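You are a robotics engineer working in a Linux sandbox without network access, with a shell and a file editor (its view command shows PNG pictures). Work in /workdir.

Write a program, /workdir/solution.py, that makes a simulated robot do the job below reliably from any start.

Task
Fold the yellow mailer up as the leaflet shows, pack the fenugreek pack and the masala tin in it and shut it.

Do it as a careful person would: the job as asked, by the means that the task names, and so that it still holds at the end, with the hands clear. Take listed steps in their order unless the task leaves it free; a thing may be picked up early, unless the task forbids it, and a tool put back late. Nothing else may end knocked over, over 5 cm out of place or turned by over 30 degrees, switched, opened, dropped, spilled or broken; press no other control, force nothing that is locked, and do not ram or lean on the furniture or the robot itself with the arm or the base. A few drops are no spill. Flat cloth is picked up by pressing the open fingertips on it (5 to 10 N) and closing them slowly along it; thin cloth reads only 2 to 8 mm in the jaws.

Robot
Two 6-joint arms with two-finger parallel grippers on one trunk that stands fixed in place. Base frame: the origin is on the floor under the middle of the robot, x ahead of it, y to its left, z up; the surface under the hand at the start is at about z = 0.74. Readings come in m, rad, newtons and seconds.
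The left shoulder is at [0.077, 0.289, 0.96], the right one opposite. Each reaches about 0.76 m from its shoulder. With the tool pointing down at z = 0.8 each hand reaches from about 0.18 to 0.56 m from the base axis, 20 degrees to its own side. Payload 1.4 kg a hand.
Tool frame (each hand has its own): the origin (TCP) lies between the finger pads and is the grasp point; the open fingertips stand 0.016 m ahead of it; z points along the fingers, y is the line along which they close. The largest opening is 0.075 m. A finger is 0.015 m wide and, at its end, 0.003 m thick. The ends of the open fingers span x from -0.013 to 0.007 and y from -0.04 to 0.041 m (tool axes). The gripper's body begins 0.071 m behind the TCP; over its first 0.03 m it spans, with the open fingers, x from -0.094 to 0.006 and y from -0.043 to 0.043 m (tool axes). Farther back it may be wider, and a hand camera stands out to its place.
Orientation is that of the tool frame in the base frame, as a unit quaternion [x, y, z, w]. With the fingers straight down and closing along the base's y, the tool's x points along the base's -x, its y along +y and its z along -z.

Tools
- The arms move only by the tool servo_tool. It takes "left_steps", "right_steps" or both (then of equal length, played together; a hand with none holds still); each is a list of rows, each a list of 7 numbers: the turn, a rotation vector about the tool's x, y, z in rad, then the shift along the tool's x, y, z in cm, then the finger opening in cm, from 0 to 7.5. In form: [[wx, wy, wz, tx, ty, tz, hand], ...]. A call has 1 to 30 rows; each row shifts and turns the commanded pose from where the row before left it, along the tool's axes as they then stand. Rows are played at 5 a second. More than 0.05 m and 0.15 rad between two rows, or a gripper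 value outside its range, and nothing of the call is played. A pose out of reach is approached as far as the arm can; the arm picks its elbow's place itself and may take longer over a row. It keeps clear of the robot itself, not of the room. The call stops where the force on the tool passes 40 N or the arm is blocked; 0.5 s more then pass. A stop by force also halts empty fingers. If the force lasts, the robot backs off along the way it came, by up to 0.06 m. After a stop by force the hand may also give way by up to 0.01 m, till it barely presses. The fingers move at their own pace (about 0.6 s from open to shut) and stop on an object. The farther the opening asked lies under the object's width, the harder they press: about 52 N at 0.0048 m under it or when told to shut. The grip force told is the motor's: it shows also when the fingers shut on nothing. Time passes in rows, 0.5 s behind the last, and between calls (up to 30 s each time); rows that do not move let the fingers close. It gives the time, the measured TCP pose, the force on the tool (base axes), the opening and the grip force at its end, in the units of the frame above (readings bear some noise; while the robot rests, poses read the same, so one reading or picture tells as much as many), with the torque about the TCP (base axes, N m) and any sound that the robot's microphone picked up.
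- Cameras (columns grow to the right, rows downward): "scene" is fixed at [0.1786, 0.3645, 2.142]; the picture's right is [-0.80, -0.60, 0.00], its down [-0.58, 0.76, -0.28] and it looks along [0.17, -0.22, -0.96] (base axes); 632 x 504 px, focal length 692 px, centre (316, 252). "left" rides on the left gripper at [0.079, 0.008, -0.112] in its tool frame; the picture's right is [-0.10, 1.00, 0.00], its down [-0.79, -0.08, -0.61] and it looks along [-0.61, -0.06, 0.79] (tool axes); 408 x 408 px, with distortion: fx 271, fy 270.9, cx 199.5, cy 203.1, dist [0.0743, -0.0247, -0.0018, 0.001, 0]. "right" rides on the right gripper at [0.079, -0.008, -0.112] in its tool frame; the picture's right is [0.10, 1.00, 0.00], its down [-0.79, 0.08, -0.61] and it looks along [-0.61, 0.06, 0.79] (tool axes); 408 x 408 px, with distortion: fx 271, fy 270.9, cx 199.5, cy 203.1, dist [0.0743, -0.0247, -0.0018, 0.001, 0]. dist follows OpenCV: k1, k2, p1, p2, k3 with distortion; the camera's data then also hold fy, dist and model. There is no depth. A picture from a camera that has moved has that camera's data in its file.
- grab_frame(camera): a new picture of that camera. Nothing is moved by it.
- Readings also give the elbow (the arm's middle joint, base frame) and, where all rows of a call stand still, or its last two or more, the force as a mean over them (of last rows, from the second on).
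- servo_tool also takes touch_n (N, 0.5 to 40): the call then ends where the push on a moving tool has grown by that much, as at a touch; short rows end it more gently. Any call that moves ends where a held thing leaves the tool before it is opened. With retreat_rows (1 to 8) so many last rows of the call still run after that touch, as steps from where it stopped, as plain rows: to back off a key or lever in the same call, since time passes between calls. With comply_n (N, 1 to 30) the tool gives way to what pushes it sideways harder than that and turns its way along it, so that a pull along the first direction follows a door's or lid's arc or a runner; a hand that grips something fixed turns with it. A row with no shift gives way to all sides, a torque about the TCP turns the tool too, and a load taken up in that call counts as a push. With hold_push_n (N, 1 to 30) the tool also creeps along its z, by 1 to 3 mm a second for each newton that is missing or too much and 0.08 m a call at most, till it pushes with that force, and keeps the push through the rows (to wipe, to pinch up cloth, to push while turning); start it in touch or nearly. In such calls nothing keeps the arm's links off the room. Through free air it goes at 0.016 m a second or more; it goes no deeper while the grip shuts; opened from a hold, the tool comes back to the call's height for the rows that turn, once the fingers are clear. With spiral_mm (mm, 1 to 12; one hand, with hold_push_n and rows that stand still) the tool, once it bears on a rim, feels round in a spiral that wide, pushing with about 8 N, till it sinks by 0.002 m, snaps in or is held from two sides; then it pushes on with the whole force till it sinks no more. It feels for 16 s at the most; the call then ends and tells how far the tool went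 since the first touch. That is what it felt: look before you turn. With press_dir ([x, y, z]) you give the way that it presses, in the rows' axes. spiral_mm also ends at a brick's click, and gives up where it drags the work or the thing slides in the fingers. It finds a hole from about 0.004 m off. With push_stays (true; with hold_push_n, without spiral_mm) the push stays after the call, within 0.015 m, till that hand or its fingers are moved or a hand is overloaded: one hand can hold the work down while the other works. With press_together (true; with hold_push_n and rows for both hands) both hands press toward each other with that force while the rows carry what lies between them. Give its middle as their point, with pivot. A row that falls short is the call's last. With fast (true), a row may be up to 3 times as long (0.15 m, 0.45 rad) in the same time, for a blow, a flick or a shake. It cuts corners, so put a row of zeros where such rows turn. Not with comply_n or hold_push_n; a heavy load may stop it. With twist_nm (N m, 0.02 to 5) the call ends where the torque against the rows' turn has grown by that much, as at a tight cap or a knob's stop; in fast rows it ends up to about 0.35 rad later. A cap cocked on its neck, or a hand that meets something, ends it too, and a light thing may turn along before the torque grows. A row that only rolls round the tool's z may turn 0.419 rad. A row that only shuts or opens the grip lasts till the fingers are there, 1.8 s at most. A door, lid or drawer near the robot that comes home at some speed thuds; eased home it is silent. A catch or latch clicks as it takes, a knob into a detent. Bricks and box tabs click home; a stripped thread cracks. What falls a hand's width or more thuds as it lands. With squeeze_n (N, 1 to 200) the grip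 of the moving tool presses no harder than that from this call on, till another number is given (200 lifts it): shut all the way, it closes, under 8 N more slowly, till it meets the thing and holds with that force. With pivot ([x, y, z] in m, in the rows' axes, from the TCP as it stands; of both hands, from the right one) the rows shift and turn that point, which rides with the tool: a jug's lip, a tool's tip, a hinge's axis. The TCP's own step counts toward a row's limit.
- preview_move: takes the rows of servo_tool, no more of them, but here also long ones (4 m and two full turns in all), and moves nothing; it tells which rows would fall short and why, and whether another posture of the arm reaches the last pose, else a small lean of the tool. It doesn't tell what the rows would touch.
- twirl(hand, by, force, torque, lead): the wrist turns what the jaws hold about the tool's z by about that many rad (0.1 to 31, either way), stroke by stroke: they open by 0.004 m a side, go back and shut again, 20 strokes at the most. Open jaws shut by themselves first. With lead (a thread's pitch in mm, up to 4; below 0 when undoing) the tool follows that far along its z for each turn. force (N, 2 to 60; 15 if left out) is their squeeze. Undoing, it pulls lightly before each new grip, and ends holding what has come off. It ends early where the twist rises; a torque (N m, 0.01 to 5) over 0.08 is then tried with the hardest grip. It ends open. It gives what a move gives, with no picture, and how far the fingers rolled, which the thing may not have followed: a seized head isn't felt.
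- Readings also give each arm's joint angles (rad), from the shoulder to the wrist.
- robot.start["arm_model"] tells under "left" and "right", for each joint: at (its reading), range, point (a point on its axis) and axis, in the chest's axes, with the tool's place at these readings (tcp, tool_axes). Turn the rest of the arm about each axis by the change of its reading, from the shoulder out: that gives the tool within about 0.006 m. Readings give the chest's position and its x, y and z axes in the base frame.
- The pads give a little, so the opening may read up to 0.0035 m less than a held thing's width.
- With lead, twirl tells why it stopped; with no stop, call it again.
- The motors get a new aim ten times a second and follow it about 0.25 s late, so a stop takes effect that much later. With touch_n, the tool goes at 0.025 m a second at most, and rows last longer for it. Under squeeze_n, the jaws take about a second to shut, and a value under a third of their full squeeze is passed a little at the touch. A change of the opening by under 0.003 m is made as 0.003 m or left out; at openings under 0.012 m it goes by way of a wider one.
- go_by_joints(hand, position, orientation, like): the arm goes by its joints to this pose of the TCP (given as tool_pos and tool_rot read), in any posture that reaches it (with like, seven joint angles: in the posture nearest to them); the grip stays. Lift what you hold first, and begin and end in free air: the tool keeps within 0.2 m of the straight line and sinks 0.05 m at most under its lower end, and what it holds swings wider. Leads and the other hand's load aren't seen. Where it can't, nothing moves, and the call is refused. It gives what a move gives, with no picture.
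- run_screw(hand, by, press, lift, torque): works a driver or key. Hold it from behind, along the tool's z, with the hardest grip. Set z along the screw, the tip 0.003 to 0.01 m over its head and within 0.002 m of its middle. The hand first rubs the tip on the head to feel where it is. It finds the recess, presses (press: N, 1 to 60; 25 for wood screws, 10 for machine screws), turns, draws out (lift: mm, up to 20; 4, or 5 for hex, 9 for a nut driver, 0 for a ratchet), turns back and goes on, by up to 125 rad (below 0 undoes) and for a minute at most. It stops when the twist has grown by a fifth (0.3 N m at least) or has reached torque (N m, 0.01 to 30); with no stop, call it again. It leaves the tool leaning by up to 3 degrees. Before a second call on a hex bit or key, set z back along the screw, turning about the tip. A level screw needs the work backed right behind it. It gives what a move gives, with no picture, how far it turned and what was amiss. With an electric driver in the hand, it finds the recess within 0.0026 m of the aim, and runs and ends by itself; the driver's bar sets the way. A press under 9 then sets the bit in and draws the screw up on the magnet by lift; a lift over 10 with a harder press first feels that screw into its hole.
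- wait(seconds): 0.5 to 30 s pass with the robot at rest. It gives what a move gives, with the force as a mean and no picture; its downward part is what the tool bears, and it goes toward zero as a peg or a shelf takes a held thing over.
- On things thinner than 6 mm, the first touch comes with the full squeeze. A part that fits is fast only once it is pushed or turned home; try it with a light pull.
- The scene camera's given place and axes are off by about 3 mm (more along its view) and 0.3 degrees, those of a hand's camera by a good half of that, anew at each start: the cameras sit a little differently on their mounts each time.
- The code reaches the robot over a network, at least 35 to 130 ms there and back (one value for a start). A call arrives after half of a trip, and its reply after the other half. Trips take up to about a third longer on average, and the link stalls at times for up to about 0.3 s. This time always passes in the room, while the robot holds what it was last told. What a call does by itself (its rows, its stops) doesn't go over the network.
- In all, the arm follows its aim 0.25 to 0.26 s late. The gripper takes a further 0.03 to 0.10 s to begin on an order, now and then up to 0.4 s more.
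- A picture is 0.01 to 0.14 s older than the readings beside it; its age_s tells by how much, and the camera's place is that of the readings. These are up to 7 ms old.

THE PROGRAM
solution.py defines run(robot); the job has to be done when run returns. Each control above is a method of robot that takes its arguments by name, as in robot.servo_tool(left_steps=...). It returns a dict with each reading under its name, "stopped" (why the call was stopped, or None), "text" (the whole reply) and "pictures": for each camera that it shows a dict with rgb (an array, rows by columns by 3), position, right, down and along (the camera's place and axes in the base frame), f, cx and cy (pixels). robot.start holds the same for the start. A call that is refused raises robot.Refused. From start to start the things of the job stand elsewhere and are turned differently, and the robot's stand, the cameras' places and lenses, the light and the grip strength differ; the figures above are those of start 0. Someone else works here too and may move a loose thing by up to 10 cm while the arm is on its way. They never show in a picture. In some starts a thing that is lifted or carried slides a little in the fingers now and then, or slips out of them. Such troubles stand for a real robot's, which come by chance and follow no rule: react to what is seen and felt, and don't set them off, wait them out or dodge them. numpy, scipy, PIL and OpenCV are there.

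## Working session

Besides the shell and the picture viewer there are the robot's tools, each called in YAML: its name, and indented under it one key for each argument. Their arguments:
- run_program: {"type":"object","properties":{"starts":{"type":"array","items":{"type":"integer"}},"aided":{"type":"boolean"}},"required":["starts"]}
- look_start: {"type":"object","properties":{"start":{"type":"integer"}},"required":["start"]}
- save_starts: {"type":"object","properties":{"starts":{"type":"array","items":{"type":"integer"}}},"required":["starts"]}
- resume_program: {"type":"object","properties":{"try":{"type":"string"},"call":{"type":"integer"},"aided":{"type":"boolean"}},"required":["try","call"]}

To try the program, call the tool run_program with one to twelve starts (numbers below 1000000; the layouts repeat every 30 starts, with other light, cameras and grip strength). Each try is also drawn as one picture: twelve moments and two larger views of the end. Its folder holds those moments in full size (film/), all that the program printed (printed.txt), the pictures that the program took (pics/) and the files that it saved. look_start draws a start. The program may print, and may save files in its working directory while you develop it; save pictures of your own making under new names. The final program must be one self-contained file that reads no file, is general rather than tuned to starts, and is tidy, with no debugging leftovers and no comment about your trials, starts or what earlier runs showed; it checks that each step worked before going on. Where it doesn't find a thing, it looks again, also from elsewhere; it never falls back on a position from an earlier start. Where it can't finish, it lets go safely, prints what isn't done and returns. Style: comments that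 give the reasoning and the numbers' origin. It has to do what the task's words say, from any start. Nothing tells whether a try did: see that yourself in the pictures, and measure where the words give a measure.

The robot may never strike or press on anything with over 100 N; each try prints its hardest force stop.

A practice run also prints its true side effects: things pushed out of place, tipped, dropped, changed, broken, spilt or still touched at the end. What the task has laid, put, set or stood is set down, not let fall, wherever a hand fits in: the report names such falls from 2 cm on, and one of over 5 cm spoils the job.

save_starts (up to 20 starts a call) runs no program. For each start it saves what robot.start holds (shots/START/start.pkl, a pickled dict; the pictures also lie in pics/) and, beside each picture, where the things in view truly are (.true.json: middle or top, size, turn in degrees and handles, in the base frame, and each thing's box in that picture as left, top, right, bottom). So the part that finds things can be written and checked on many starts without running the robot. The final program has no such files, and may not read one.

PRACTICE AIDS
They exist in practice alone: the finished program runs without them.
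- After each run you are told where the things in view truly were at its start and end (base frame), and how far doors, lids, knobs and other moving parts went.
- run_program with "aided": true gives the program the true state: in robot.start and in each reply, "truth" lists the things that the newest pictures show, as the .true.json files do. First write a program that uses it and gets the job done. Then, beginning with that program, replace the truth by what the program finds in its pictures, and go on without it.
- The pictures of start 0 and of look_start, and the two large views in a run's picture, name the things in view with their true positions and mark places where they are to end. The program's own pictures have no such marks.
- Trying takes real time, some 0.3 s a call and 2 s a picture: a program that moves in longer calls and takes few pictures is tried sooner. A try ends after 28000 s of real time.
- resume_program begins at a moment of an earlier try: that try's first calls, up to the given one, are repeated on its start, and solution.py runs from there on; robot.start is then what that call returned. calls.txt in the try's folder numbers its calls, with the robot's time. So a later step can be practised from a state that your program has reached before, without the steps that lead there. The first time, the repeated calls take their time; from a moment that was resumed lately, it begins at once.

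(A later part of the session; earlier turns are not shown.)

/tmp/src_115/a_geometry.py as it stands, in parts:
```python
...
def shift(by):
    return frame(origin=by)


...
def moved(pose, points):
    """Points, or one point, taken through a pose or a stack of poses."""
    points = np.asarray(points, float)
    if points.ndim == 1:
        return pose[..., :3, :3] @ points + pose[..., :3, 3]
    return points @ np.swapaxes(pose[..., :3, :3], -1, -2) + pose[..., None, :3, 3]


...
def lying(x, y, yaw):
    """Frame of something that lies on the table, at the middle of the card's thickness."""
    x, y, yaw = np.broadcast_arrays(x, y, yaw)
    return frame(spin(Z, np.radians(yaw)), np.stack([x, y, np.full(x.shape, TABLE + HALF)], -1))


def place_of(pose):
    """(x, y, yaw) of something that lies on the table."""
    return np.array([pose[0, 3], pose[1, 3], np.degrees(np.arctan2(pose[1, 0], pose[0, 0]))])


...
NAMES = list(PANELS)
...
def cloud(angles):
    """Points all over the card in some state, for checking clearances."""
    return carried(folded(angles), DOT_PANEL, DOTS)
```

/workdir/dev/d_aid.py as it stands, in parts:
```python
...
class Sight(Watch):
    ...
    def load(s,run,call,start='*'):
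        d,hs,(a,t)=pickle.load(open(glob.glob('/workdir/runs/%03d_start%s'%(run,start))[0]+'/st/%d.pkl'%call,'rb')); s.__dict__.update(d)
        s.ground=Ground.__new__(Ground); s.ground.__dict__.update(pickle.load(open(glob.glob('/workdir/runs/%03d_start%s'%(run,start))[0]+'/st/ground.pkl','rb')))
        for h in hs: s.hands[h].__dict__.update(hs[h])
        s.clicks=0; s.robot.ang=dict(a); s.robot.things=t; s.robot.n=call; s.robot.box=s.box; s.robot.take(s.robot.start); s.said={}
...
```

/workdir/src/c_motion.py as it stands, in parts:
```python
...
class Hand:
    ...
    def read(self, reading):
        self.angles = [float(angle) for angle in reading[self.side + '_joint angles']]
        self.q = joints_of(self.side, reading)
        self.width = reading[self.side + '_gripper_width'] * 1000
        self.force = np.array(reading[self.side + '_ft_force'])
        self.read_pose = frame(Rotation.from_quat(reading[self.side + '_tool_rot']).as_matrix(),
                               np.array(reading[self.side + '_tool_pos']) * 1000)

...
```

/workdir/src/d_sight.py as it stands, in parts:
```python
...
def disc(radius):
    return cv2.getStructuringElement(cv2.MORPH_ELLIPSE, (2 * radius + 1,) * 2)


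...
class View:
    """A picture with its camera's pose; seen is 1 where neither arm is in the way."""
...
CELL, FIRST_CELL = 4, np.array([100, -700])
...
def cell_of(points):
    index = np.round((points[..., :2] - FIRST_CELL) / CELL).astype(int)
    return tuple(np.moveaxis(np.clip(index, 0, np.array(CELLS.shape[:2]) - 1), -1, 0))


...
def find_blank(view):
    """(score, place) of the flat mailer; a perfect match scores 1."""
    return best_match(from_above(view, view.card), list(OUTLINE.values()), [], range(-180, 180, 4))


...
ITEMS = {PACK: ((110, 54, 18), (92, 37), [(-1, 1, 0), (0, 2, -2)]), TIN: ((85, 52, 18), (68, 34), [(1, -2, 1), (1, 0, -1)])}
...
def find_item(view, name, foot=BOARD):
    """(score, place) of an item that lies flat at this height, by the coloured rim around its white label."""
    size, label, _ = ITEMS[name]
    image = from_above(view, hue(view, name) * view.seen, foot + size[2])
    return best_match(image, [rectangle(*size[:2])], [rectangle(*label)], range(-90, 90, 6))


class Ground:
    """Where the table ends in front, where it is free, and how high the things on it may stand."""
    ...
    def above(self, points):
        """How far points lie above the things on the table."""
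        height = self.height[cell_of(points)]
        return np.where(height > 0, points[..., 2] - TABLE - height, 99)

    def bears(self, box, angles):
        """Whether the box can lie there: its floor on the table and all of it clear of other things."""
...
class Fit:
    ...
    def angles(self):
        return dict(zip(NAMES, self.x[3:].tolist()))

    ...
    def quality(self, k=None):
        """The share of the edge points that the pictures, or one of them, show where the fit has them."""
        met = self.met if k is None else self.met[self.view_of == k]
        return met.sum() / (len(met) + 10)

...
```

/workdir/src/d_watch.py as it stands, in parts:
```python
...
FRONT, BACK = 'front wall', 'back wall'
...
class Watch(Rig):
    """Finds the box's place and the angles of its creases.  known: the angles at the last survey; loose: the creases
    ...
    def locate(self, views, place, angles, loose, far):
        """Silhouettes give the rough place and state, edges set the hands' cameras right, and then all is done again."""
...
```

```bash
cd /workdir; sed -n 1,150p src/d_sight.py | grep -n -A12 "^CELL\|def cell_of\|def footprint\|def disc" | head -70; grep -n -A14 "def cloud" src/a_geometry.py; grep -n "drag(\|better_place(\|carrier(\|bears(" src/*.py; sed -n 546,652p src/e_job.py
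```

```text
18:def disc(radius):
19-    return cv2.getStructuringElement(cv2.MORPH_ELLIPSE, (2 * radius + 1,) * 2)
20-
21-
22-def camera_pose(picture):
23-    axes = Rotation.from_matrix(np.array([picture[key] for key in ('right', 'down', 'along')]).T).as_matrix()
24-    return frame(axes, np.array(picture['position']) * 1000)
25-
26-
27-def hand_parts(opening):
28-    """Convex pieces of the hand, each as its corners."""
29-    sections = finger_points(opening).reshape(2, len(FINGER), 4, 3)
30-    return [finger[i:i + 2].reshape(-1, 3) for finger in sections for i in range(len(FINGER) - 1)] \
--
110:CELL, FIRST_CELL = 4, np.array([100, -700])
111:CELLS = np.stack(np.meshgrid(np.arange(100, 900, CELL), np.arange(-700, 800, CELL), indexing='ij'), -1)
112-
113-
114-def from_above(view, image, height=0):
115-    """An image of a view laid on the map, as if all in it were at this height above the table."""
116-    return sample(image, view.pixels(flat(CELLS) + (TABLE + height) * Z))
117-
118-
119:def cell_of(points):
120-    index = np.round((points[..., :2] - FIRST_CELL) / CELL).astype(int)
121-    return tuple(np.moveaxis(np.clip(index, 0, np.array(CELLS.shape[:2]) - 1), -1, 0))
122-
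123-
124:def footprint(outlines, place, shape=CELLS.shape[:2], first=FIRST_CELL):
125-    mask = np.zeros(shape, np.uint8)
126-    for outline in outlines:
127-        corners = (moved(lying(*place), flat(outline))[:, 1::-1] - first[::-1]) / CELL
128-        cv2.fillConvexPoly(mask, np.round(corners * 16).astype(np.int32), 1, shift=4)
129-    return mask
130-
131-
132-def best_match(image, outlines, holes, yaws):
133-    """(score, place) of the shape that is most like 1 in an image from above, with -1 in its holes and around it."""
134-    half, best = int(np.linalg.norm(np.vstack(outlines), axis=1).max() / CELL) + 5, (-1, None)
135-    image = np.pad(image, half)
136-    for yaw in yaws:
330:def cloud(angles):
331-    """Points all over the card in some state, for checking clearances."""
332-    return carried(folded(angles), DOT_PANEL, DOTS)
333-
334-
src/d_sight.py:214:    def bears(self, box, angles):
src/e_job.py:123:                haul = self.better_place(work, hold, best[0] + 0.45 if best else -9)
src/e_job.py:126:            self.drag(*haul)
src/e_job.py:144:    def better_place(self, work, hold, least):
src/e_job.py:157:            places = places[self.ground.bears(lying(*places.T), angles)]
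src/e_job.py:168:                if value > worth and abs(goal - start).max() > 8 and (carrier := self.carrier(ways, here, goal)):
src/e_job.py:172:    def carrier(self, ways, here, goal):
src/e_job.py:175:        for side, hand in self.hands.items() if self.ground.bears(lying(*goal), self.angles) else ():
src/e_job.py:182:    def drag(self, goal, hand, ways, i):
    def work_off(self, *steps):
        """Steps are (what, due, act, tries).  The first that is due is done, till the pictures show none due.  One that
        has just failed waits for the others, which may get the box into a better place."""
        tried, used, failed = {step[0]: 0 for step in steps}, {step[0]: [] for step in steps}, set()
        while due := [step for step in steps if step[1]()]:
            left = [step for step in due if tried[step[0]] < step[3]]
            if not left or not self.tries:
                raise Trouble(f'could not {due[0][0]}')
            what, _, act, _ = min(left, key=lambda step: step[0] in failed)
            note('--', what, tried[what])
            tried[what], self.used, self.tries = tried[what] + 1, used[what], self.tries - 1
            print(f'Step: {what}' + ', once more' * (tried[what] > 1))
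            try:
                self.attempt(what, act, tried[what] - 1)
                failed.clear()
            except Trouble as trouble:
                print(f'Broken off: {trouble}')
                note('TROUBLE', trouble)
                failed.add(what)
                self.back_off()

    def attempt(self, what, act, count):
        act(count)

    def back_off(self):
        """Both hands let go and draw back along their fingers, till these are above the walls."""
        for hand in sorted(self.hands.values(), key=lambda hand: hand.side in self.holds):
            if np.linalg.norm(self.at(hand)[:2, 3]) < 290:
                pose, opening = self.at(hand), 0 if hand.width < 1.6 else min(75, hand.width + 20)
                with suppress(Trouble):
                    self.move(hand, [pose] * 2 + [(pose, opening)] * 3, hold=0, squeeze_n=200)
                    self.withdraw(hand, pose, -pose[:3, 2] * np.clip(1.4 * (85 - moved(pose, TIP)[2]), 45, 110))
        self.holds.clear()
        self.review()

    def tip(self, to, nearest=0):
        """The two halves of the blank balance each other about the back wall's crease, so a light touch lays either
        one down.  With the lid down the front wall is up in the air, where the jaws can get at it."""
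        # The tips of the front ears stay more than nearest ahead of the robot, lest they catch on its stand as they
        # rise.
        spots = [(BACK, (u, 108)) for u in (-70, 0, 70)] + [('lid', (u, 160)) for u in (-60, 60)] if to else \
            [('floor', (u, -20)) for u in (-70, 0, 70)]
        self.push([{'floor': to}], spots, None, (BACK, 'lid', 'floor'), -10, most=1,
                  barred=lambda _, box: moved(box, DOTS)[:, 0].min() < nearest)

    def front_fold(self, to, tilt, skew):
        """(path, entry) for the front wall, from the floor tipped so far.  The jaws come in from above, askew to the
        wall, and in shutting turn it about their tips, which presses the floor some of the way down."""
        slope = tilt + self.angle(FRONT)
        steep = max(slope, min(slope + skew, 80))
        floor = np.degrees(np.arcsin(np.clip(sin(tilt) - 51 / 123 * (sin(steep) - sin(slope)), 0, 1)))
        states = [{'floor': tilt}, {'floor': 0, FRONT: 88}, {'floor': 0, FRONT: to}, {'floor': floor, FRONT: steep - floor}]
        *path, entry = [{**self.angles, **state} for state in states]
        return path, entry

    def best_fold(self):
        """(angle, skew) for folding the front wall of the tipped blank where it lies now, or None.  The card slips out of
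        jaws that are more askew than its angle of friction, some 35 degrees; but steep jaws need the least room."""
        for skew in (24, 32, 40):
            for to, least in ((140, 1.2), (120, 1.2), (100, 0.9)):
                with suppress(Trouble):
                    best = choose(self.hands, self.box, self.ground, pinch_ways(FRONT, *self.front_fold(to, self.angle(BACK), skew)))
                    if best and best[0] > least:
                        return to, skew

    def lift_front(self, attempt):
        """Close to the robot there is no room for the hand, unless the lid is raised so that the blank tips farther."""
        fold, tipped = self.best_fold(), self.angle('floor') > 8
        if not fold and self.angle(BACK) < 38:
            return self.tip(0) if tipped and attempt % 3 == 0 else self.lift_lid(85, FLOOR_SPOTS + WALL_SPOTS)
        if not tipped:
            return self.tip(self.angle(BACK), 155 + attempt)
        self.raise_front(*fold or (100, 36))

    def raise_front(self, to, skew=36):
        """Pinch the front wall and bend it past upright, pressing the floor down with it."""
        self.fold(FRONT, *self.front_fold(to, self.angle('floor'), skew), None, 0.5, 8)

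    def lift_lid(self, to, holds):
        """The lid's own crease gives elastically under the push, by 16 degrees in the end."""
        self.push([{BACK: (self.angle(BACK) + to) / 2, 'lid': 8}, {BACK: to, 'lid': 16}], WING_SPOTS + FLAP_SPOTS, pins(holds, 64),
                  (BACK, 'lid'), 0.45 * to, [(0, 0), (0, -20), (0, -40)], SIDEWAYS, 2, enough=9 if to > 90 else -1)

    def crease_back(self):
        """The fingertip slides down the lid as that goes over, so that it ends pressing straight down above the floor
        and close to the crease.  This neither turns the blank nor bends the lid's own crease."""
        start = self.angle(BACK)
        changes = [{BACK: start + (153 - start) * part, 'lid': give} for part, give in ((.25, 4), (.5, 6), (.75, 9), (1, 9))]
        spots = [('lid', *((u, v) for v in (236, 236, 205, 170, 142))) for u in (-60, 0, 60)]
        self.push(changes, spots, pins(WALL_SPOTS, 64), (BACK, 'lid', 'flap'), 55, [(0, 0), (0, -20), (0, -40)], LEANS + SIDEWAYS[::2], 12, 4)

    def raise_walls(self):
        """The front wall can be got at only once the back wall's crease lets the blank rock; it is then the handle for
        all else. Both walls should rest within some 10 degrees of upright, for the side walls to catch their ears; a
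        little less is put up with."""
        angle = self.angle
        self.work_off(('lift the back wall', lambda: angle(BACK) < 15 and angle(FRONT) < 36, lambda _: self.bite(), 8),
                      ('lift the front wall', lambda: angle(BACK) >= 15 and angle(FRONT) < 36, self.lift_front, 10))
        for least, to in ((74, 140), (62, 125)):
            with suppress(Trouble):
                self.work_off(('stand the front wall up', lambda: angle(FRONT) < least, lambda attempt: self.raise_front(to - attempt % 3 * 5), 4),
                              ('get the lid out of the way', lambda: angle(FRONT) < least and angle(BACK) < 38, lambda _: self.lift_lid(85, WALL_SPOTS), 2))
        self.work_off(('lift the lid', lambda: angle(BACK) < 64, lambda _: self.lift_lid(136, WALL_SPOTS), 7))
        for least, tries in ((83, 2), (80, 3)):
            with suppress(Trouble):
                self.work_off(('stand the back wall up', lambda: angle(BACK) < least, lambda _: self.crease_back(), tries))
```

```bash
cd /workdir; sed -n 10,175p src/d_watch.py; cat dev/brief.py; cat dev/x.py; sed -n 1,60p dev/d_aid.py | cut -c1-220; cat dev/lab.py | cut -c1-200
```

```text
class Watch(Rig):
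    """Finds the box's place and the angles of its creases.  known: the angles at the last survey; loose: the creases
    that have been worked on since."""

    def __init__(self, robot):
        super().__init__(robot)
        self.known, self.clutter, self.packed = dict(self.angles), 0, set()

    def expect(self, changes):
        """Note the angles that a step should have left; the next survey starts from them, and tests them."""
        self.angles.update(changes)
        self.loose |= set(changes)

    def angle(self, *names):
        return float(sum(self.angles[name] for name in names))

    def locked(self, side):
        """A wall whose tabs are not in their slots springs open by far more than these few degrees."""
        return self.angle(side + ' wall top', side + ' inner wall') > 165 and self.angle(side + ' outer wall') > 84

    def view(self, camera):
        """A new picture. Where it shows the open fingertips, these set the camera's place on the hand right."""
        picture, hand = self.robot.grab_frame(camera=camera)['pictures'][camera], self.hands.get(camera)
        view = View(picture, self.hands.values(), hand)
        if not hand:
            view.card *= 1 - self.clutter
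        elif hand.width > 60 and (seat := seat_of(view)) is not None:
            hand.seats.append(seat)
            hand.seat = np.median(hand.seats, axis=0)
            view = View(picture, self.hands.values(), hand)
        return view

    def options(self, name, angles, loose):
        """The states to choose from for a crease."""
        now = angles[name]
        if name == 'floor':
            lifted = np.arange(0, 58, 4) if BACK in loose else np.arange(-6, 7, 3) + angles[BACK]
            rocked = [{'floor': tilt, BACK: angle} for angle in lifted for tilt in {0, angle * (8 < angle < 58)}]
            return rocked if min(lifted) < 50 else []
        if name in LONG:
            wide = np.arange(-10, 101, 4) if name in loose else np.arange(-15, 16, 3) + now
            unsure = angles['floor'] == 0 and (name in loose or angles[BACK] > 8)
            return [{name: angle} for angle in wide] if unsure else []
        if name.endswith('outer wall') and (name in loose or 8 < now < 80):
            names = [name.split()[0] + part for part in WALL_PARTS]
            raised = [(angle, *(angles[part] * (part not in loose) for part in names[1:])) for angle in range(0, 80, 7)]
            return [dict(zip(names, state)) for state in raised + ROLLED * (names[1] in loose)]
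        if name in LID_PARTS and angles['lid'] > 60:
            return []
        if (name in loose or name in LID_PARTS and now > 20) and not name.endswith(WALL_PARTS):
            return [{name: angle} for angle in range(-7, 99 if name.endswith('wing') else 106, 7)]
        return [{name: now + by} for by in (-14, -7, 7, 14)] * bool(name == FRONT and now > 15)

    def spreads(self, angles, bent):
        """A crease that has never been bent lies flat to within a degree, and a locked wall holds its ears square."""
        fixed = [side + part for side in SIDES for part in (*WALL_PARTS, ' front ear', ' back ear')
                 if angles[side + ' wall top'] > 84 and angles[side + ' outer wall'] > 84]
        return [0.01 if name in fixed or (name == 'floor' and angles[name] == 0)
                else bent if abs(angles[name]) > 3 or (name == 'lid' and angles[BACK] > 50) else 1 for name in NAMES]

    def locate(self, views, place, angles, loose, far):
        """Silhouettes give the rough place and state, edges set the hands' cameras right, and then all is done again."""
        fit = Fit(views, place, angles)
        fit.slide(far, range(-far // 16 * 4, far // 4 + 1, 4))
        for closely in (False, True):
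            for name in NAMES:
                if options := self.options(name, fit.angles(), loose):
                    fit.scan(options, closely and name not in LONG)
            if not closely:
                fit.slide(25, range(-4, 5, 2))
            sighted = all(hand.sighted for hand in self.hands.values())
            reaches = (8, 6, 4, 3, 2, 2) if closely else (40, 30) * (not sighted) + (20, 14, 10, 6, 4, 3)
            fit.trust([6, 6, 2] + self.spreads(fit.angles(), 5 if closely else 3)).refine(reaches)
        return fit

    def survey(self, least=0.5):
        """Look with all three cameras.  A good fit meets 75 to 95 % of its edge points and a wrong one under 40 %; then
        the search is widened, and carried on from the best so far."""
        views, fits = [self.view(camera) for camera in ('scene', *SIDES)], []
        bent = self.loose | {name for name in NAMES if abs(self.known[name]) > 3} | {FRONT, BACK}
        for angles, loose, far in ((self.angles, self.loose, 128), (self.known, self.loose, 32), (self.angles, self.loose, 16), (self.known, bent, 128),
                                   (None, bent, 32), (self.angles, bent, 256), (None, NAMES, 32)):
            best = max(fits, key=Fit.quality, default=None)
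            if best and best.quality() > 0.68:
                break
            with suppress(Trouble):
                place, state = place_of(self.box), angles or self.angles
                if best and not angles:
                    place, state = best.x[:3], best.angles()
                fits.append(self.locate(views, place, state, loose, far))
        best = max(fits, key=Fit.quality, default=None)
        if best and best.quality() > least:
            self.adopt(best)
            return best

    def adopt(self, fit):
        """Take a fit for the truth. The blank lies either on its floor or on its lid, and a locked wall is square."""
        self.box, self.angles, self.loose = lying(*fit.x[:3]), fit.angles(), set()
        self.angles['floor'] = self.angles[BACK] * (self.angles['floor'] > 4)
        for side in filter(self.locked, SIDES):
            self.angles.update({side + part: 90 for part in (*WALL_PARTS, ' front ear', ' back ear')})
        self.known = dict(self.angles)
        for k, view in enumerate(fit.views):
            if view.rider and fit.quality(k) > 0.45:
                view.rider.learn(*fit.found_error(k))
            view.pose = fit.camera(k)
            self.take_stock(view)

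    def follow(self, view, spreads, *searches):
        """The box as it is thought to be, drawn onto the edges in one picture with wider and wider searches; or None."""
        fits = []
        for reaches in searches:
            with suppress(Trouble):
                fit = Fit([view], place_of(self.box), self.angles)
                fits.append(fit.trust(spreads + self.spreads(self.angles, 4)).refine(reaches))
                if fits[-1].quality() > 0.75:
                    break
        best = max(fits, key=Fit.quality, default=None)
        if best and best.quality() > 0.47:
            self.box = lying(*best.x[:3])
            return best

    def look(self, hand):
        """A look before a hand goes to work.  The fixed camera tells where the box is now, since holding it may shift it
        by a centimetre and someone may have moved it; then the hand's own camera tells where the hand is."""
        scene, before = self.view('scene'), self.box[:3, 3]
        found = self.follow(scene, [8, 8, 3], (6, 4, 3, 2, 2), (20, 16, 12, 9, 6, 4, 3, 2, 2))
        fit, card = Fit([scene], place_of(self.box), self.angles), scene.card > 0
        # Without a fit, as when the arms hide most edges, the box counts as moved if a tenth of the card lies outside
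        # its outline.
        astray = (card > cv2.dilate(fit.silhouette(0, fit.panels()), disc(6))).sum() > 0.1 * card.sum() + 150
        if np.linalg.norm(self.box[:3, 3] - before) > 35 if found else astray:
            raise Trouble('the box has moved')
        fit = self.follow(self.view(hand.side), [1.5, 1.5, 0.7] if found else [3, 3, 1.2],
                         (24, 16, 10, 6, 4, 3, 2, 2), (60, 45, 30, 20, 14, 10, 6, 4, 3, 2))
        if fit:
            hand.learn(*fit.found_error(0))
        return fit

    def spot(self, name, camera, foot):
        """Pose of an item's underside as a camera shows it, or None."""
        score, place = find_item(self.view(camera), name, foot)
        return lying(*place) @ shift((foot - HALF) * Z) if score > SURE else None

    def take_stock(self, view):
        """An item is in the box once 4 square centimetres of its colour have shown between the walls."""
        spots = moved(self.box, flat(lattice((-86, -52), (86, 52), 4)) + 25 * Z)
        eye, panels = view.pose[:3, 3], self.box @ folded(self.angles)
        spots = spots[first_hit(panels, eye, unit(spots - eye))[1] > np.linalg.norm(spots - eye, axis=1)]
        for name in ITEMS if len(spots) and all(map(self.locked, SIDES)) else ():
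            if (sample(hue(view, name) * view.seen, view.pixels(spots)[None]) > 0.3).sum() * 4 ** 2 > 400:
                self.packed.add(name)
import sys,re
o=[]
for l in open(sys.argv[1]):
    l=l.strip()
    if l.startswith('--'): w=l.split()[1:]; o.append(''.join(x[0] for x in w[:-1] if x!='not').upper()+(w[-1] if w[-1]!='0' else ''))
    elif l.startswith('drag'): o.append('>'+','.join(re.findall(r'-?\d+',l.split('] [')[1])))
    elif l.startswith('plan'): o.append('(%s%s)'%(l.split()[2][0],l.split()[1][:-1]))
    elif l.startswith(('tilt','route','File','^','~')): pass
    else: o.append(l[:110]+';')
print(re.sub(r'( \S+ TROUBLE no way to get at it;){3,}',' NOWAY...',' '.join(o)).replace(' (','('))
exec(open('/workdir/dev/x_main.py').read())
def back(g,run):
    for d in glob.glob('/workdir/runs/%03d_start*'%run):
        for c,l in enumerate(open(d+'/calls.txt').read().split('\n'),1):
            if len(l.split())>1 and abs(float(l.split()[1])-g.robot.start['t'])<.12 and os.path.exists(d+'/st/%d.pkl'%c):
                hs=pickle.load(open(d+'/st/%d.pkl'%c,'rb'))[1]
                if all(abs(hs[h]['q']-g.hands[h].q).max()<.01 for h in SIDES): g.load(run,c,d.split('start')[1]); return int(d.split('start')[1]),c
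def resumed(g):
    k=back(g,109); note(k); g.verbose=True; g.loud=True
    if k[1]<300: g.crease_back()
    elif k==(108,839): g.press_lid()
    else: g.close()
# ---- development stand-in for the sight layer: box pose and angles from the truth
import sys,os,glob,pickle; sys.path.insert(0,'/workdir')
sys.path.insert(0,'/workdir/dev')
import card as _card, vis0 as _vis
np.set_printoptions(precision=1,suppress=True,linewidth=170)
_out=open('out.txt','w'); LOG=[]
def note(*a): print(*[x for x in a if x is not None],file=_out,flush=True)
def _short(n): return ''.join(w[0] for w in n.split()).upper()
def _old(n): return {'flap':'TF','floor':'B'}.get(n,_short(n.replace('wing','lid wing')))
class Spy:
    def __init__(s,robot): s.r=robot; s.start=robot.start; s.Refused=robot.Refused; s.n=0; s.ang={}; s.things={}; s.box=None; s.tilt=None; s.take(robot.start); s.last=robot.start
    def take(s,r):
        for t in r.get('truth',[]):
            k=t['name'].replace('yellow mailer ','').replace('lid wing','wing').replace('tuck ',''); s.things[k]=t
            if 'now' in t: s.ang[k]=t['now']
            if k=='yellow mailer': s.tilt=t.get('tilt'); s.z=t['centre'][2]*1000; fl=s.ang['floor']=(s.tilt or 0)*((s.tilt or 0)>6); s.box=lying(t['centre'][0]*1000,t['centre'][1]*1000,t['yaw'])@shift((0,-61.5*(1-cos(fl)
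    def __getattr__(s,k):
        def call(**kw):
            r=getattr(s.r,k)(**kw); s.n+=1; s.take(r)
            if k=='grab_frame': LOG.append((s.n,kw['camera'],{a:b for a,b in s.last.items() if a!='pictures'},r,dict(s.ang),s.box))
            else:
                s.last=r; extra=[l for l in r['text'].split('\n') if not l.startswith(('t:','left_','right_','left joints','right joints','chest','stops so'))]
                if extra or r['stopped']: note(s.n,'!!',extra)
            return r
        return call
def dryview(st):
    pic=dict(st['pictures']['scene']); v=View(pic,[Hand(h,st) for h in SIDES]); box=lying(*find_blank(v)[1])
    m=cv2.dilate((v.seen<.5).astype(np.uint8),disc(6))>0; ring=v.pixels(moved(box,np.array([(-200,180,0),(200,180,0),(-160,290,0),(160,290,0),(-210,110,0),(210,110,0.)])))
    pic['rgb']=pic['rgb'].copy(); pic['rgb'][m&(v.yellow<.4)]=np.median(sample(pic['rgb'],ring[None])[0],0)
    v=View(pic,[]); v.yellow=View(st['pictures']['scene'],[]).yellow; return v
class Sight(Watch):
    loud=True; said={}; off=None
    def keep(s):
        os.makedirs('st',exist_ok=True); d={k:v for k,v in s.__dict__.items() if k not in('robot','hands','ground')}
        if getattr(s,'dry',0): return
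        if s.ground is not None and not os.path.exists('ground.pkl'+str(id(s.ground))): open('ground.pkl'+str(id(s.ground)),'w'); pickle.dump(s.ground.__dict__,open('st/ground.pkl','wb'))
        pickle.dump((d,{h:v.__dict__ for h,v in s.hands.items()},(s.robot.ang,s.robot.things)),open('st/%d.pkl'%s.robot.n,'wb'))
    def load(s,run,call,start='*'):
        d,hs,(a,t)=pickle.load(open(glob.glob('/workdir/runs/%03d_start%s'%(run,start))[0]+'/st/%d.pkl'%call,'rb')); s.__dict__.update(d)
        s.ground=Ground.__new__(Ground); s.ground.__dict__.update(pickle.load(open(glob.glob('/workdir/runs/%03d_start%s'%(run,start))[0]+'/st/ground.pkl','rb')))
        for h in hs: s.hands[h].__dict__.update(hs[h])
        s.clicks=0; s.robot.ang=dict(a); s.robot.things=t; s.robot.n=call; s.robot.box=s.box; s.robot.take(s.robot.start); s.said={}
    def tell(s,P): z=-P[:3,2]; return '[%.0f %.0f %.0f h%.0f l%.0f,%.0f]'%(*moved(P,TIP),np.degrees(np.arctan2(P[1,0],P[0,0])),np.degrees(np.arcsin(z[0])),np.degrees(np.arcsin(z[1])))
    def news(s):
        r=s.robot; o=[]
        if r.box is None: return ''
        d=place_of(inverse(s.box)@shift(np.zeros(3) if s.off is None else s.off)@r.box)
        if abs(d).max()>3.5: o.append('B(%.0f %.0f %.0f)'%tuple(d))
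        if getattr(r,'tilt',None): o.append('tilt%s'%r.tilt)
        ch={k:v for k,v in r.ang.items() if abs(v-s.said.get(k,0))>1.5}; s.said={**s.said,**ch}
        return ' '.join(o+['%s=%.0f'%(_old(k),v) for k,v in ch.items()])
    fine=0; snap=()
    def move(s,hand,stops,*a,**k):
        if s.fine and len(stops)>4 and not getattr(s,'dry',0):
            for i in range(0,len(stops),s.fine):
                s.move(hand,stops[i:i+s.fine],*a,**{**k,'hold':0})
                for c in s.snap: s.robot.grab_frame(camera=hand.side if c=='w' else c)
            return
        try: super().move(hand,stops,*a,**k)
        finally:
import sys,time,pickle,glob,os; sys.path[:0]=['/workdir/dev','/workdir']
exec(''.join(open('/workdir/src/'+f).read() for f in('a_geometry.py','b_ways.py','c_motion.py','d_sight.py','d_watch.py')))
np.set_printoptions(precision=1,suppress=True,linewidth=170)
def logs(run,start='*'): return pickle.load(open(glob.glob('/workdir/runs/%03d_start%s'%(run,start))[0]+'/log.pkl','rb'))[1]
def mkview(l,raw=False,seat=None):
    n,c,rd,r,ang,box=l[:6]; H={h:Hand(h,rd) for h in SIDES}
    if len(l)>6:
        for h in H:
            for k in('seat',) if raw else l[6][h]: H[h].__dict__[k]=l[6][h][k]
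    if seat is not None and c in H: H[c].seat=seat[c]
    return View(r['pictures'][c],H.values(),H.get(c))
def draw(f,k,zoom=1,crop=None):
    v=f.views[k]; P=f.panels(); own,spots,across,inside=f.edges(k,P); im=v.picture['rgb'][...,::-1].copy(); im=(255*(im/255.)**.8).astype(np.uint8); im[v.seen<.5]//=2
    q=project(v.picture,moved(inverse(f.camera(k)),carried(P,own,spots))); o=np.zeros(2)
    if not v.rider:
        c=project(v.picture,moved(inverse(f.camera(k)),P[0,:3,3]+(30,0,30))); zoom=408/(v.picture['f']/np.linalg.norm(P[0,:3,3]-v.pose[:3,3])*560); o=204-c*zoom
    elif zoom!=1: o=204-q.mean(0)*zoom
    im=cv2.warpAffine(im,np.array([[zoom,0,o[0]],[0,zoom,o[1]]],float),(408,408),flags=cv2.INTER_CUBIC)
    if len(own):
        found,clear,_,_=f.measure(k,P,(own,spots,across,inside),2)
        for p,a,b,i in zip(q*zoom+o,found,clear,inside): cv2.circle(im,tuple(p.round().astype(int).tolist()),1,((255,0,0) if i else (0,160,0)) if b>.5 and abs(a)<1.5 else (0,0,255),-1)
    return im
def sheet(ims,nc=4):
    ims=list(ims)
    while len(ims)%nc and len(ims)>nc: ims.append(ims[0]*0)
    cv2.imwrite('/workdir/v/a.png',np.vstack([np.hstack(ims[k:k+nc]) for k in range(0,len(ims),nc)]))
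def state(run,start,call):
    d,hs,(a,t)=pickle.load(open('/workdir/runs/%03d_start%d/st/%d.pkl'%(run,start,call),'rb')); H={}
    for h in hs: H[h]=Hand.__new__(Hand); H[h].__dict__.update(hs[h])
    m=t['yellow mailer']; box=shift(d['off'] if d.get('off') is not None else np.zeros(3))@lying(m['centre'][0]*1000,m['centre'][1]*1000,m['yaw'])
    return d,H,a,box,t
def contacts(run,start,call,side,far=4):
    d,H,a,box,t=state(run,start,call); h=H[side]; P=folded(a); tip=moved(inverse(box)@h.pose(),TIP); goal=moved(inverse(box)@h.placed(h.goal)[0],TIP)
    print(call,'tip',tip,'goal',goal,'z',-(inverse(box)@h.pose())[:3,2]*90)
    E=np.vstack([SHUT_EDGES,BULK])
    for i,n in enumerate(NAMES):
        l=moved(inverse(box@P[i])@h.pose(),E); dist=np.hypot(np.maximum(outside(n,l),0),np.maximum(abs(l[:,2])-1.5,0))
        k=np.flatnonzero(dist<far)
        if len(k): print('   ',n,a.get(n),'n',len(k),'min %.1f'%dist.min(),'at',l[dist.argmin()],'tool',E[dist.argmin()],'u-range',l[k,0].min().round(),l[k,0].max().round(),'z',l[k,2].min().round(),l[
```

```bash
cd /workdir; cat runs/115_start164/pics/005_scene.json | head -c 600; echo; ls runs/115_start164/pics | head -12; cat > /tmp/s1.py <<'E'
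exec(open('/workdir/dev/lab.py').read())
import json
def view(s,n):
    f='/workdir/runs/115_start%d/pics/%03d_scene'%(s,n); j=json.load(open(f+'.json')); j=dict(j.get('camera',j)); j['rgb']=cv2.imread(f+'.png')[...,::-1].copy(); return View(j,[])
v=view(164,5); sc,pl=find_blank(v); items=[find_item(v,n)[1] for n in ITEMS]; print(sc,pl,items)
g=Ground(v,lying(*pl),items); solid=cv2.erode(g.height,disc(2))>0; depth=cv2.distanceTransform(solid.astype(np.uint8),cv2.DIST_L2,3)*CELL
a,b=[find_blank(view(164,n))[1] for n in (99,110)]; print(a,b)
ang={n:0 for n in NAMES}; ang.update({FRONT:80,BACK:20})
im=cv2.cvtColor(np.uint8(solid*120+(g.roof>0)*60),cv2.COLOR_GRAY2BGR)
for p in np.linspace(a,b,9):
    P=moved(lying(*p),cloud(ang)); c=cell_of(P); print(p,(depth[c]*(g.above(P)<0)).max(),(depth[cell_of(P[::3])]*(g.above(P[::3])<0)).max(),g.bears(lying(*p),ang)); im[c]=(0,200,255)
print(len(cloud(ang)))
cv2.imwrite('/workdir/v/a.png',cv2.resize(im,None,fx=3,fy=3,interpolation=0))
E
python3 /tmp/s1.py
```

```text
{"position": [0.2929, -0.1511, 1.8284], "right": [0.9095, -0.4157, 0.0], "down": [-0.3952, -0.8648, -0.3098], "along": [0.1288, 0.2817, -0.9508], "f": 642.5, "cx": 316.0, "cy": 252.0, "age_s": 0.105}
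000_left.json
000_left.png
000_right.json
000_right.png
000_scene.json
000_scene.png
001_scene.json
001_scene.png
005_scene.json
005_scene.png
009_scene.json
009_scene.png
0.8990271687507629 [416. 352. -96.] [array([428.,   8.,  12.]), array([452., -84.,  18.])]
[ 384.  404. -136.] [492. 300. -56.]
[ 384.  404. -136.] 0.0 0.0 True
[ 397.5  391.  -126. ] 0.0 0.0 False
[ 411.  378. -116.] 0.0 0.0 False
[ 424.5  365.  -106. ] 0.0 0.0 True
[438. 352. -96.] 0.0 0.0 True
[451.5 339.  -86. ] 0.0 0.0 True
[465. 326. -76.] 10.9544 9.2972 False
[478.5 313.  -66. ] 16.9372 16.9372 False
[492. 300. -56.] 3.82 3.82 False
1386
```

View /workdir/v/a.png

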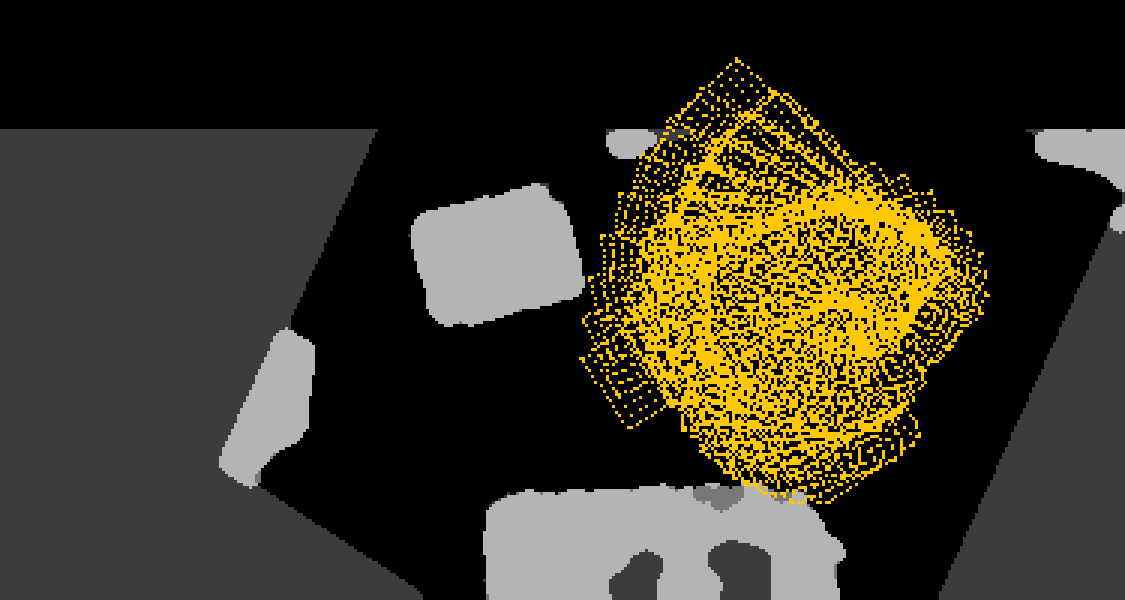

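```bash
cd /workdir; sed -n 80,104p runs/115_start164/calls.txt | tr '\n' ';'; echo; ls runs/115_start164/pics/*png | sed 's/.*\///' | sed -n 25,50p | tr '\n' ' '; cat > /tmp/s2.py <<'E'
exec(open('/tmp/s1.py').read().split("v=view(164,5)")[0])
def fit(s,n,ang):
    v=view(s,n); w=Watch.__new__(Watch); w.hands={}; a={k:0 for k in NAMES}; a.update(ang); best=None
    pl=find_blank(v)[1]
    for d in (0,-30,-60):
        p=place_of(lying(*pl)@shift((0,d,0)))
        try: f=w.locate([v],p,a,set(ang),64)
        except Trouble: continue
        if best is None or f.quality()>best.quality(): best=f
    print(s,n,best.x[:3],round(best.quality(),2),{k:round(x) for k,x in best.angles().items() if abs(x)>4}); return best
rows=[]
for s,g0,ns,ang in ((164,5,(99,110),{FRONT:80,BACK:20}),(163,5,(312,327),{FRONT:82,BACK:84,'left front ear':80,'left back ear':80})):
    v=view(s,g0); sc,pl=find_blank(v); items=[find_item(v,n)[1] for n in ITEMS]
    g=Ground(v,lying(*pl),items); solid=cv2.erode(g.height,disc(2))>0; depth=cv2.distanceTransform(solid.astype(np.uint8),cv2.DIST_L2,3)*CELL
    fa,fb=[fit(s,n,ang) for n in ns]
    im=cv2.cvtColor(np.uint8(solid*120+(g.roof>0)*60),cv2.COLOR_GRAY2BGR)
    for p in np.linspace(fa.x[:3],fb.x[:3],9):
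        P=moved(lying(*p),cloud(fa.angles())); c=cell_of(P); low=g.height[c]==28; print(p,(depth[c]*(g.above(P)<0)*low).max(),(depth[c]*(g.above(P)<0)*~low).max(),g.bears(lying(*p),fa.angles())); im[c]=(0,200,255)
    rows.append(im[:,70:])
cv2.imwrite('/workdir/v/a.png',cv2.resize(np.hstack(rows),None,fx=2,fy=2,interpolation=0))
E
python3 /tmp/s2.py
```

```text
80 172.3 s grab_frame;81 173.9 s servo_tool;82 176.7 s servo_tool;83 182.2 s servo_tool;84 184.7 s servo_tool;85 185.9 s servo_tool;86 190.0 s servo_tool;87 193.3 s servo_tool;88 193.4 s grab_frame;89 193.6 s grab_frame;90 193.8 s grab_frame;91 199.3 s servo_tool;92 203.0 s servo_tool;93 203.1 s grab_frame;94 203.4 s grab_frame;95 204.9 s servo_tool;96 206.0 s servo_tool;97 208.8 s servo_tool;98 211.3 s servo_tool;99 213.7 s servo_tool;100 214.9 s servo_tool;101 217.4 s servo_tool;102 217.6 s grab_frame;103 217.8 s grab_frame;104 218.0 s grab_frame;
079_left.png 093_scene.png 094_left.png 095_right.png 099_scene.png 100_left.png 110_scene.png 111_left.png 112_right.png 115_scene.png 116_left.png 125_scene.png 126_left.png 127_right.png 133_scene.png 134_left.png 155_scene.png 156_left.png 157_right.png 165_scene.png 166_left.png 167_right.png 174_scene.png 175_left.png 176_right.png 179_scene.png 164 99 [ 381.6  401.7 -136.1] 0.8 {'front wall': 80, 'back wall': 22}
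164 110 [457.9 278.  -65.6] 0.82 {'front wall': 84, 'back wall': 26}
[ 381.6  401.7 -136.1] 0.0 0.0 True
[ 391.2  386.3 -127.3] 0.0 3.82 False
[ 400.7  370.8 -118.5] 0.0 7.64 False
[ 410.2  355.4 -109.7] 0.0 16.4316 False
[ 419.7  339.9 -100.9] 0.0 0.0 True
[429.3 324.4 -92.1] 0.0 0.0 True
[438.8 309.  -83.2] 3.82 0.0 False
[448.3 293.5 -74.4] 22.92 0.0 False
[457.9 278.  -65.6] 3.82 0.0 False
163 312 [398.4 218.2 141.3] 0.11 {'front wall': 8, 'back wall': 24, 'left front ear': -9}
163 327 [441.1 231.3 -95.6] 0.86 {'front wall': 82, 'back wall': 72, 'left front ear': 78, 'left back ear': 76}
[398.4 218.2 141.3] 0.0 0.0 False
[403.8 219.9 111.7] 0.0 0.0 False
[409.1 221.5  82. ] 0.0 0.0 False
[414.4 223.1  52.4] 0.0 0.0 False
[419.8 224.8  22.8] 0.0 32.8632 False
[425.1 226.4  -6.8] 0.0 36.6832 False
[430.5 228.1 -36.4] 0.0 49.1544 False
[435.8 229.7 -66. ] 0.0 56.9348 False
[441.1 231.3 -95.6] 0.0 71.203606 False
```

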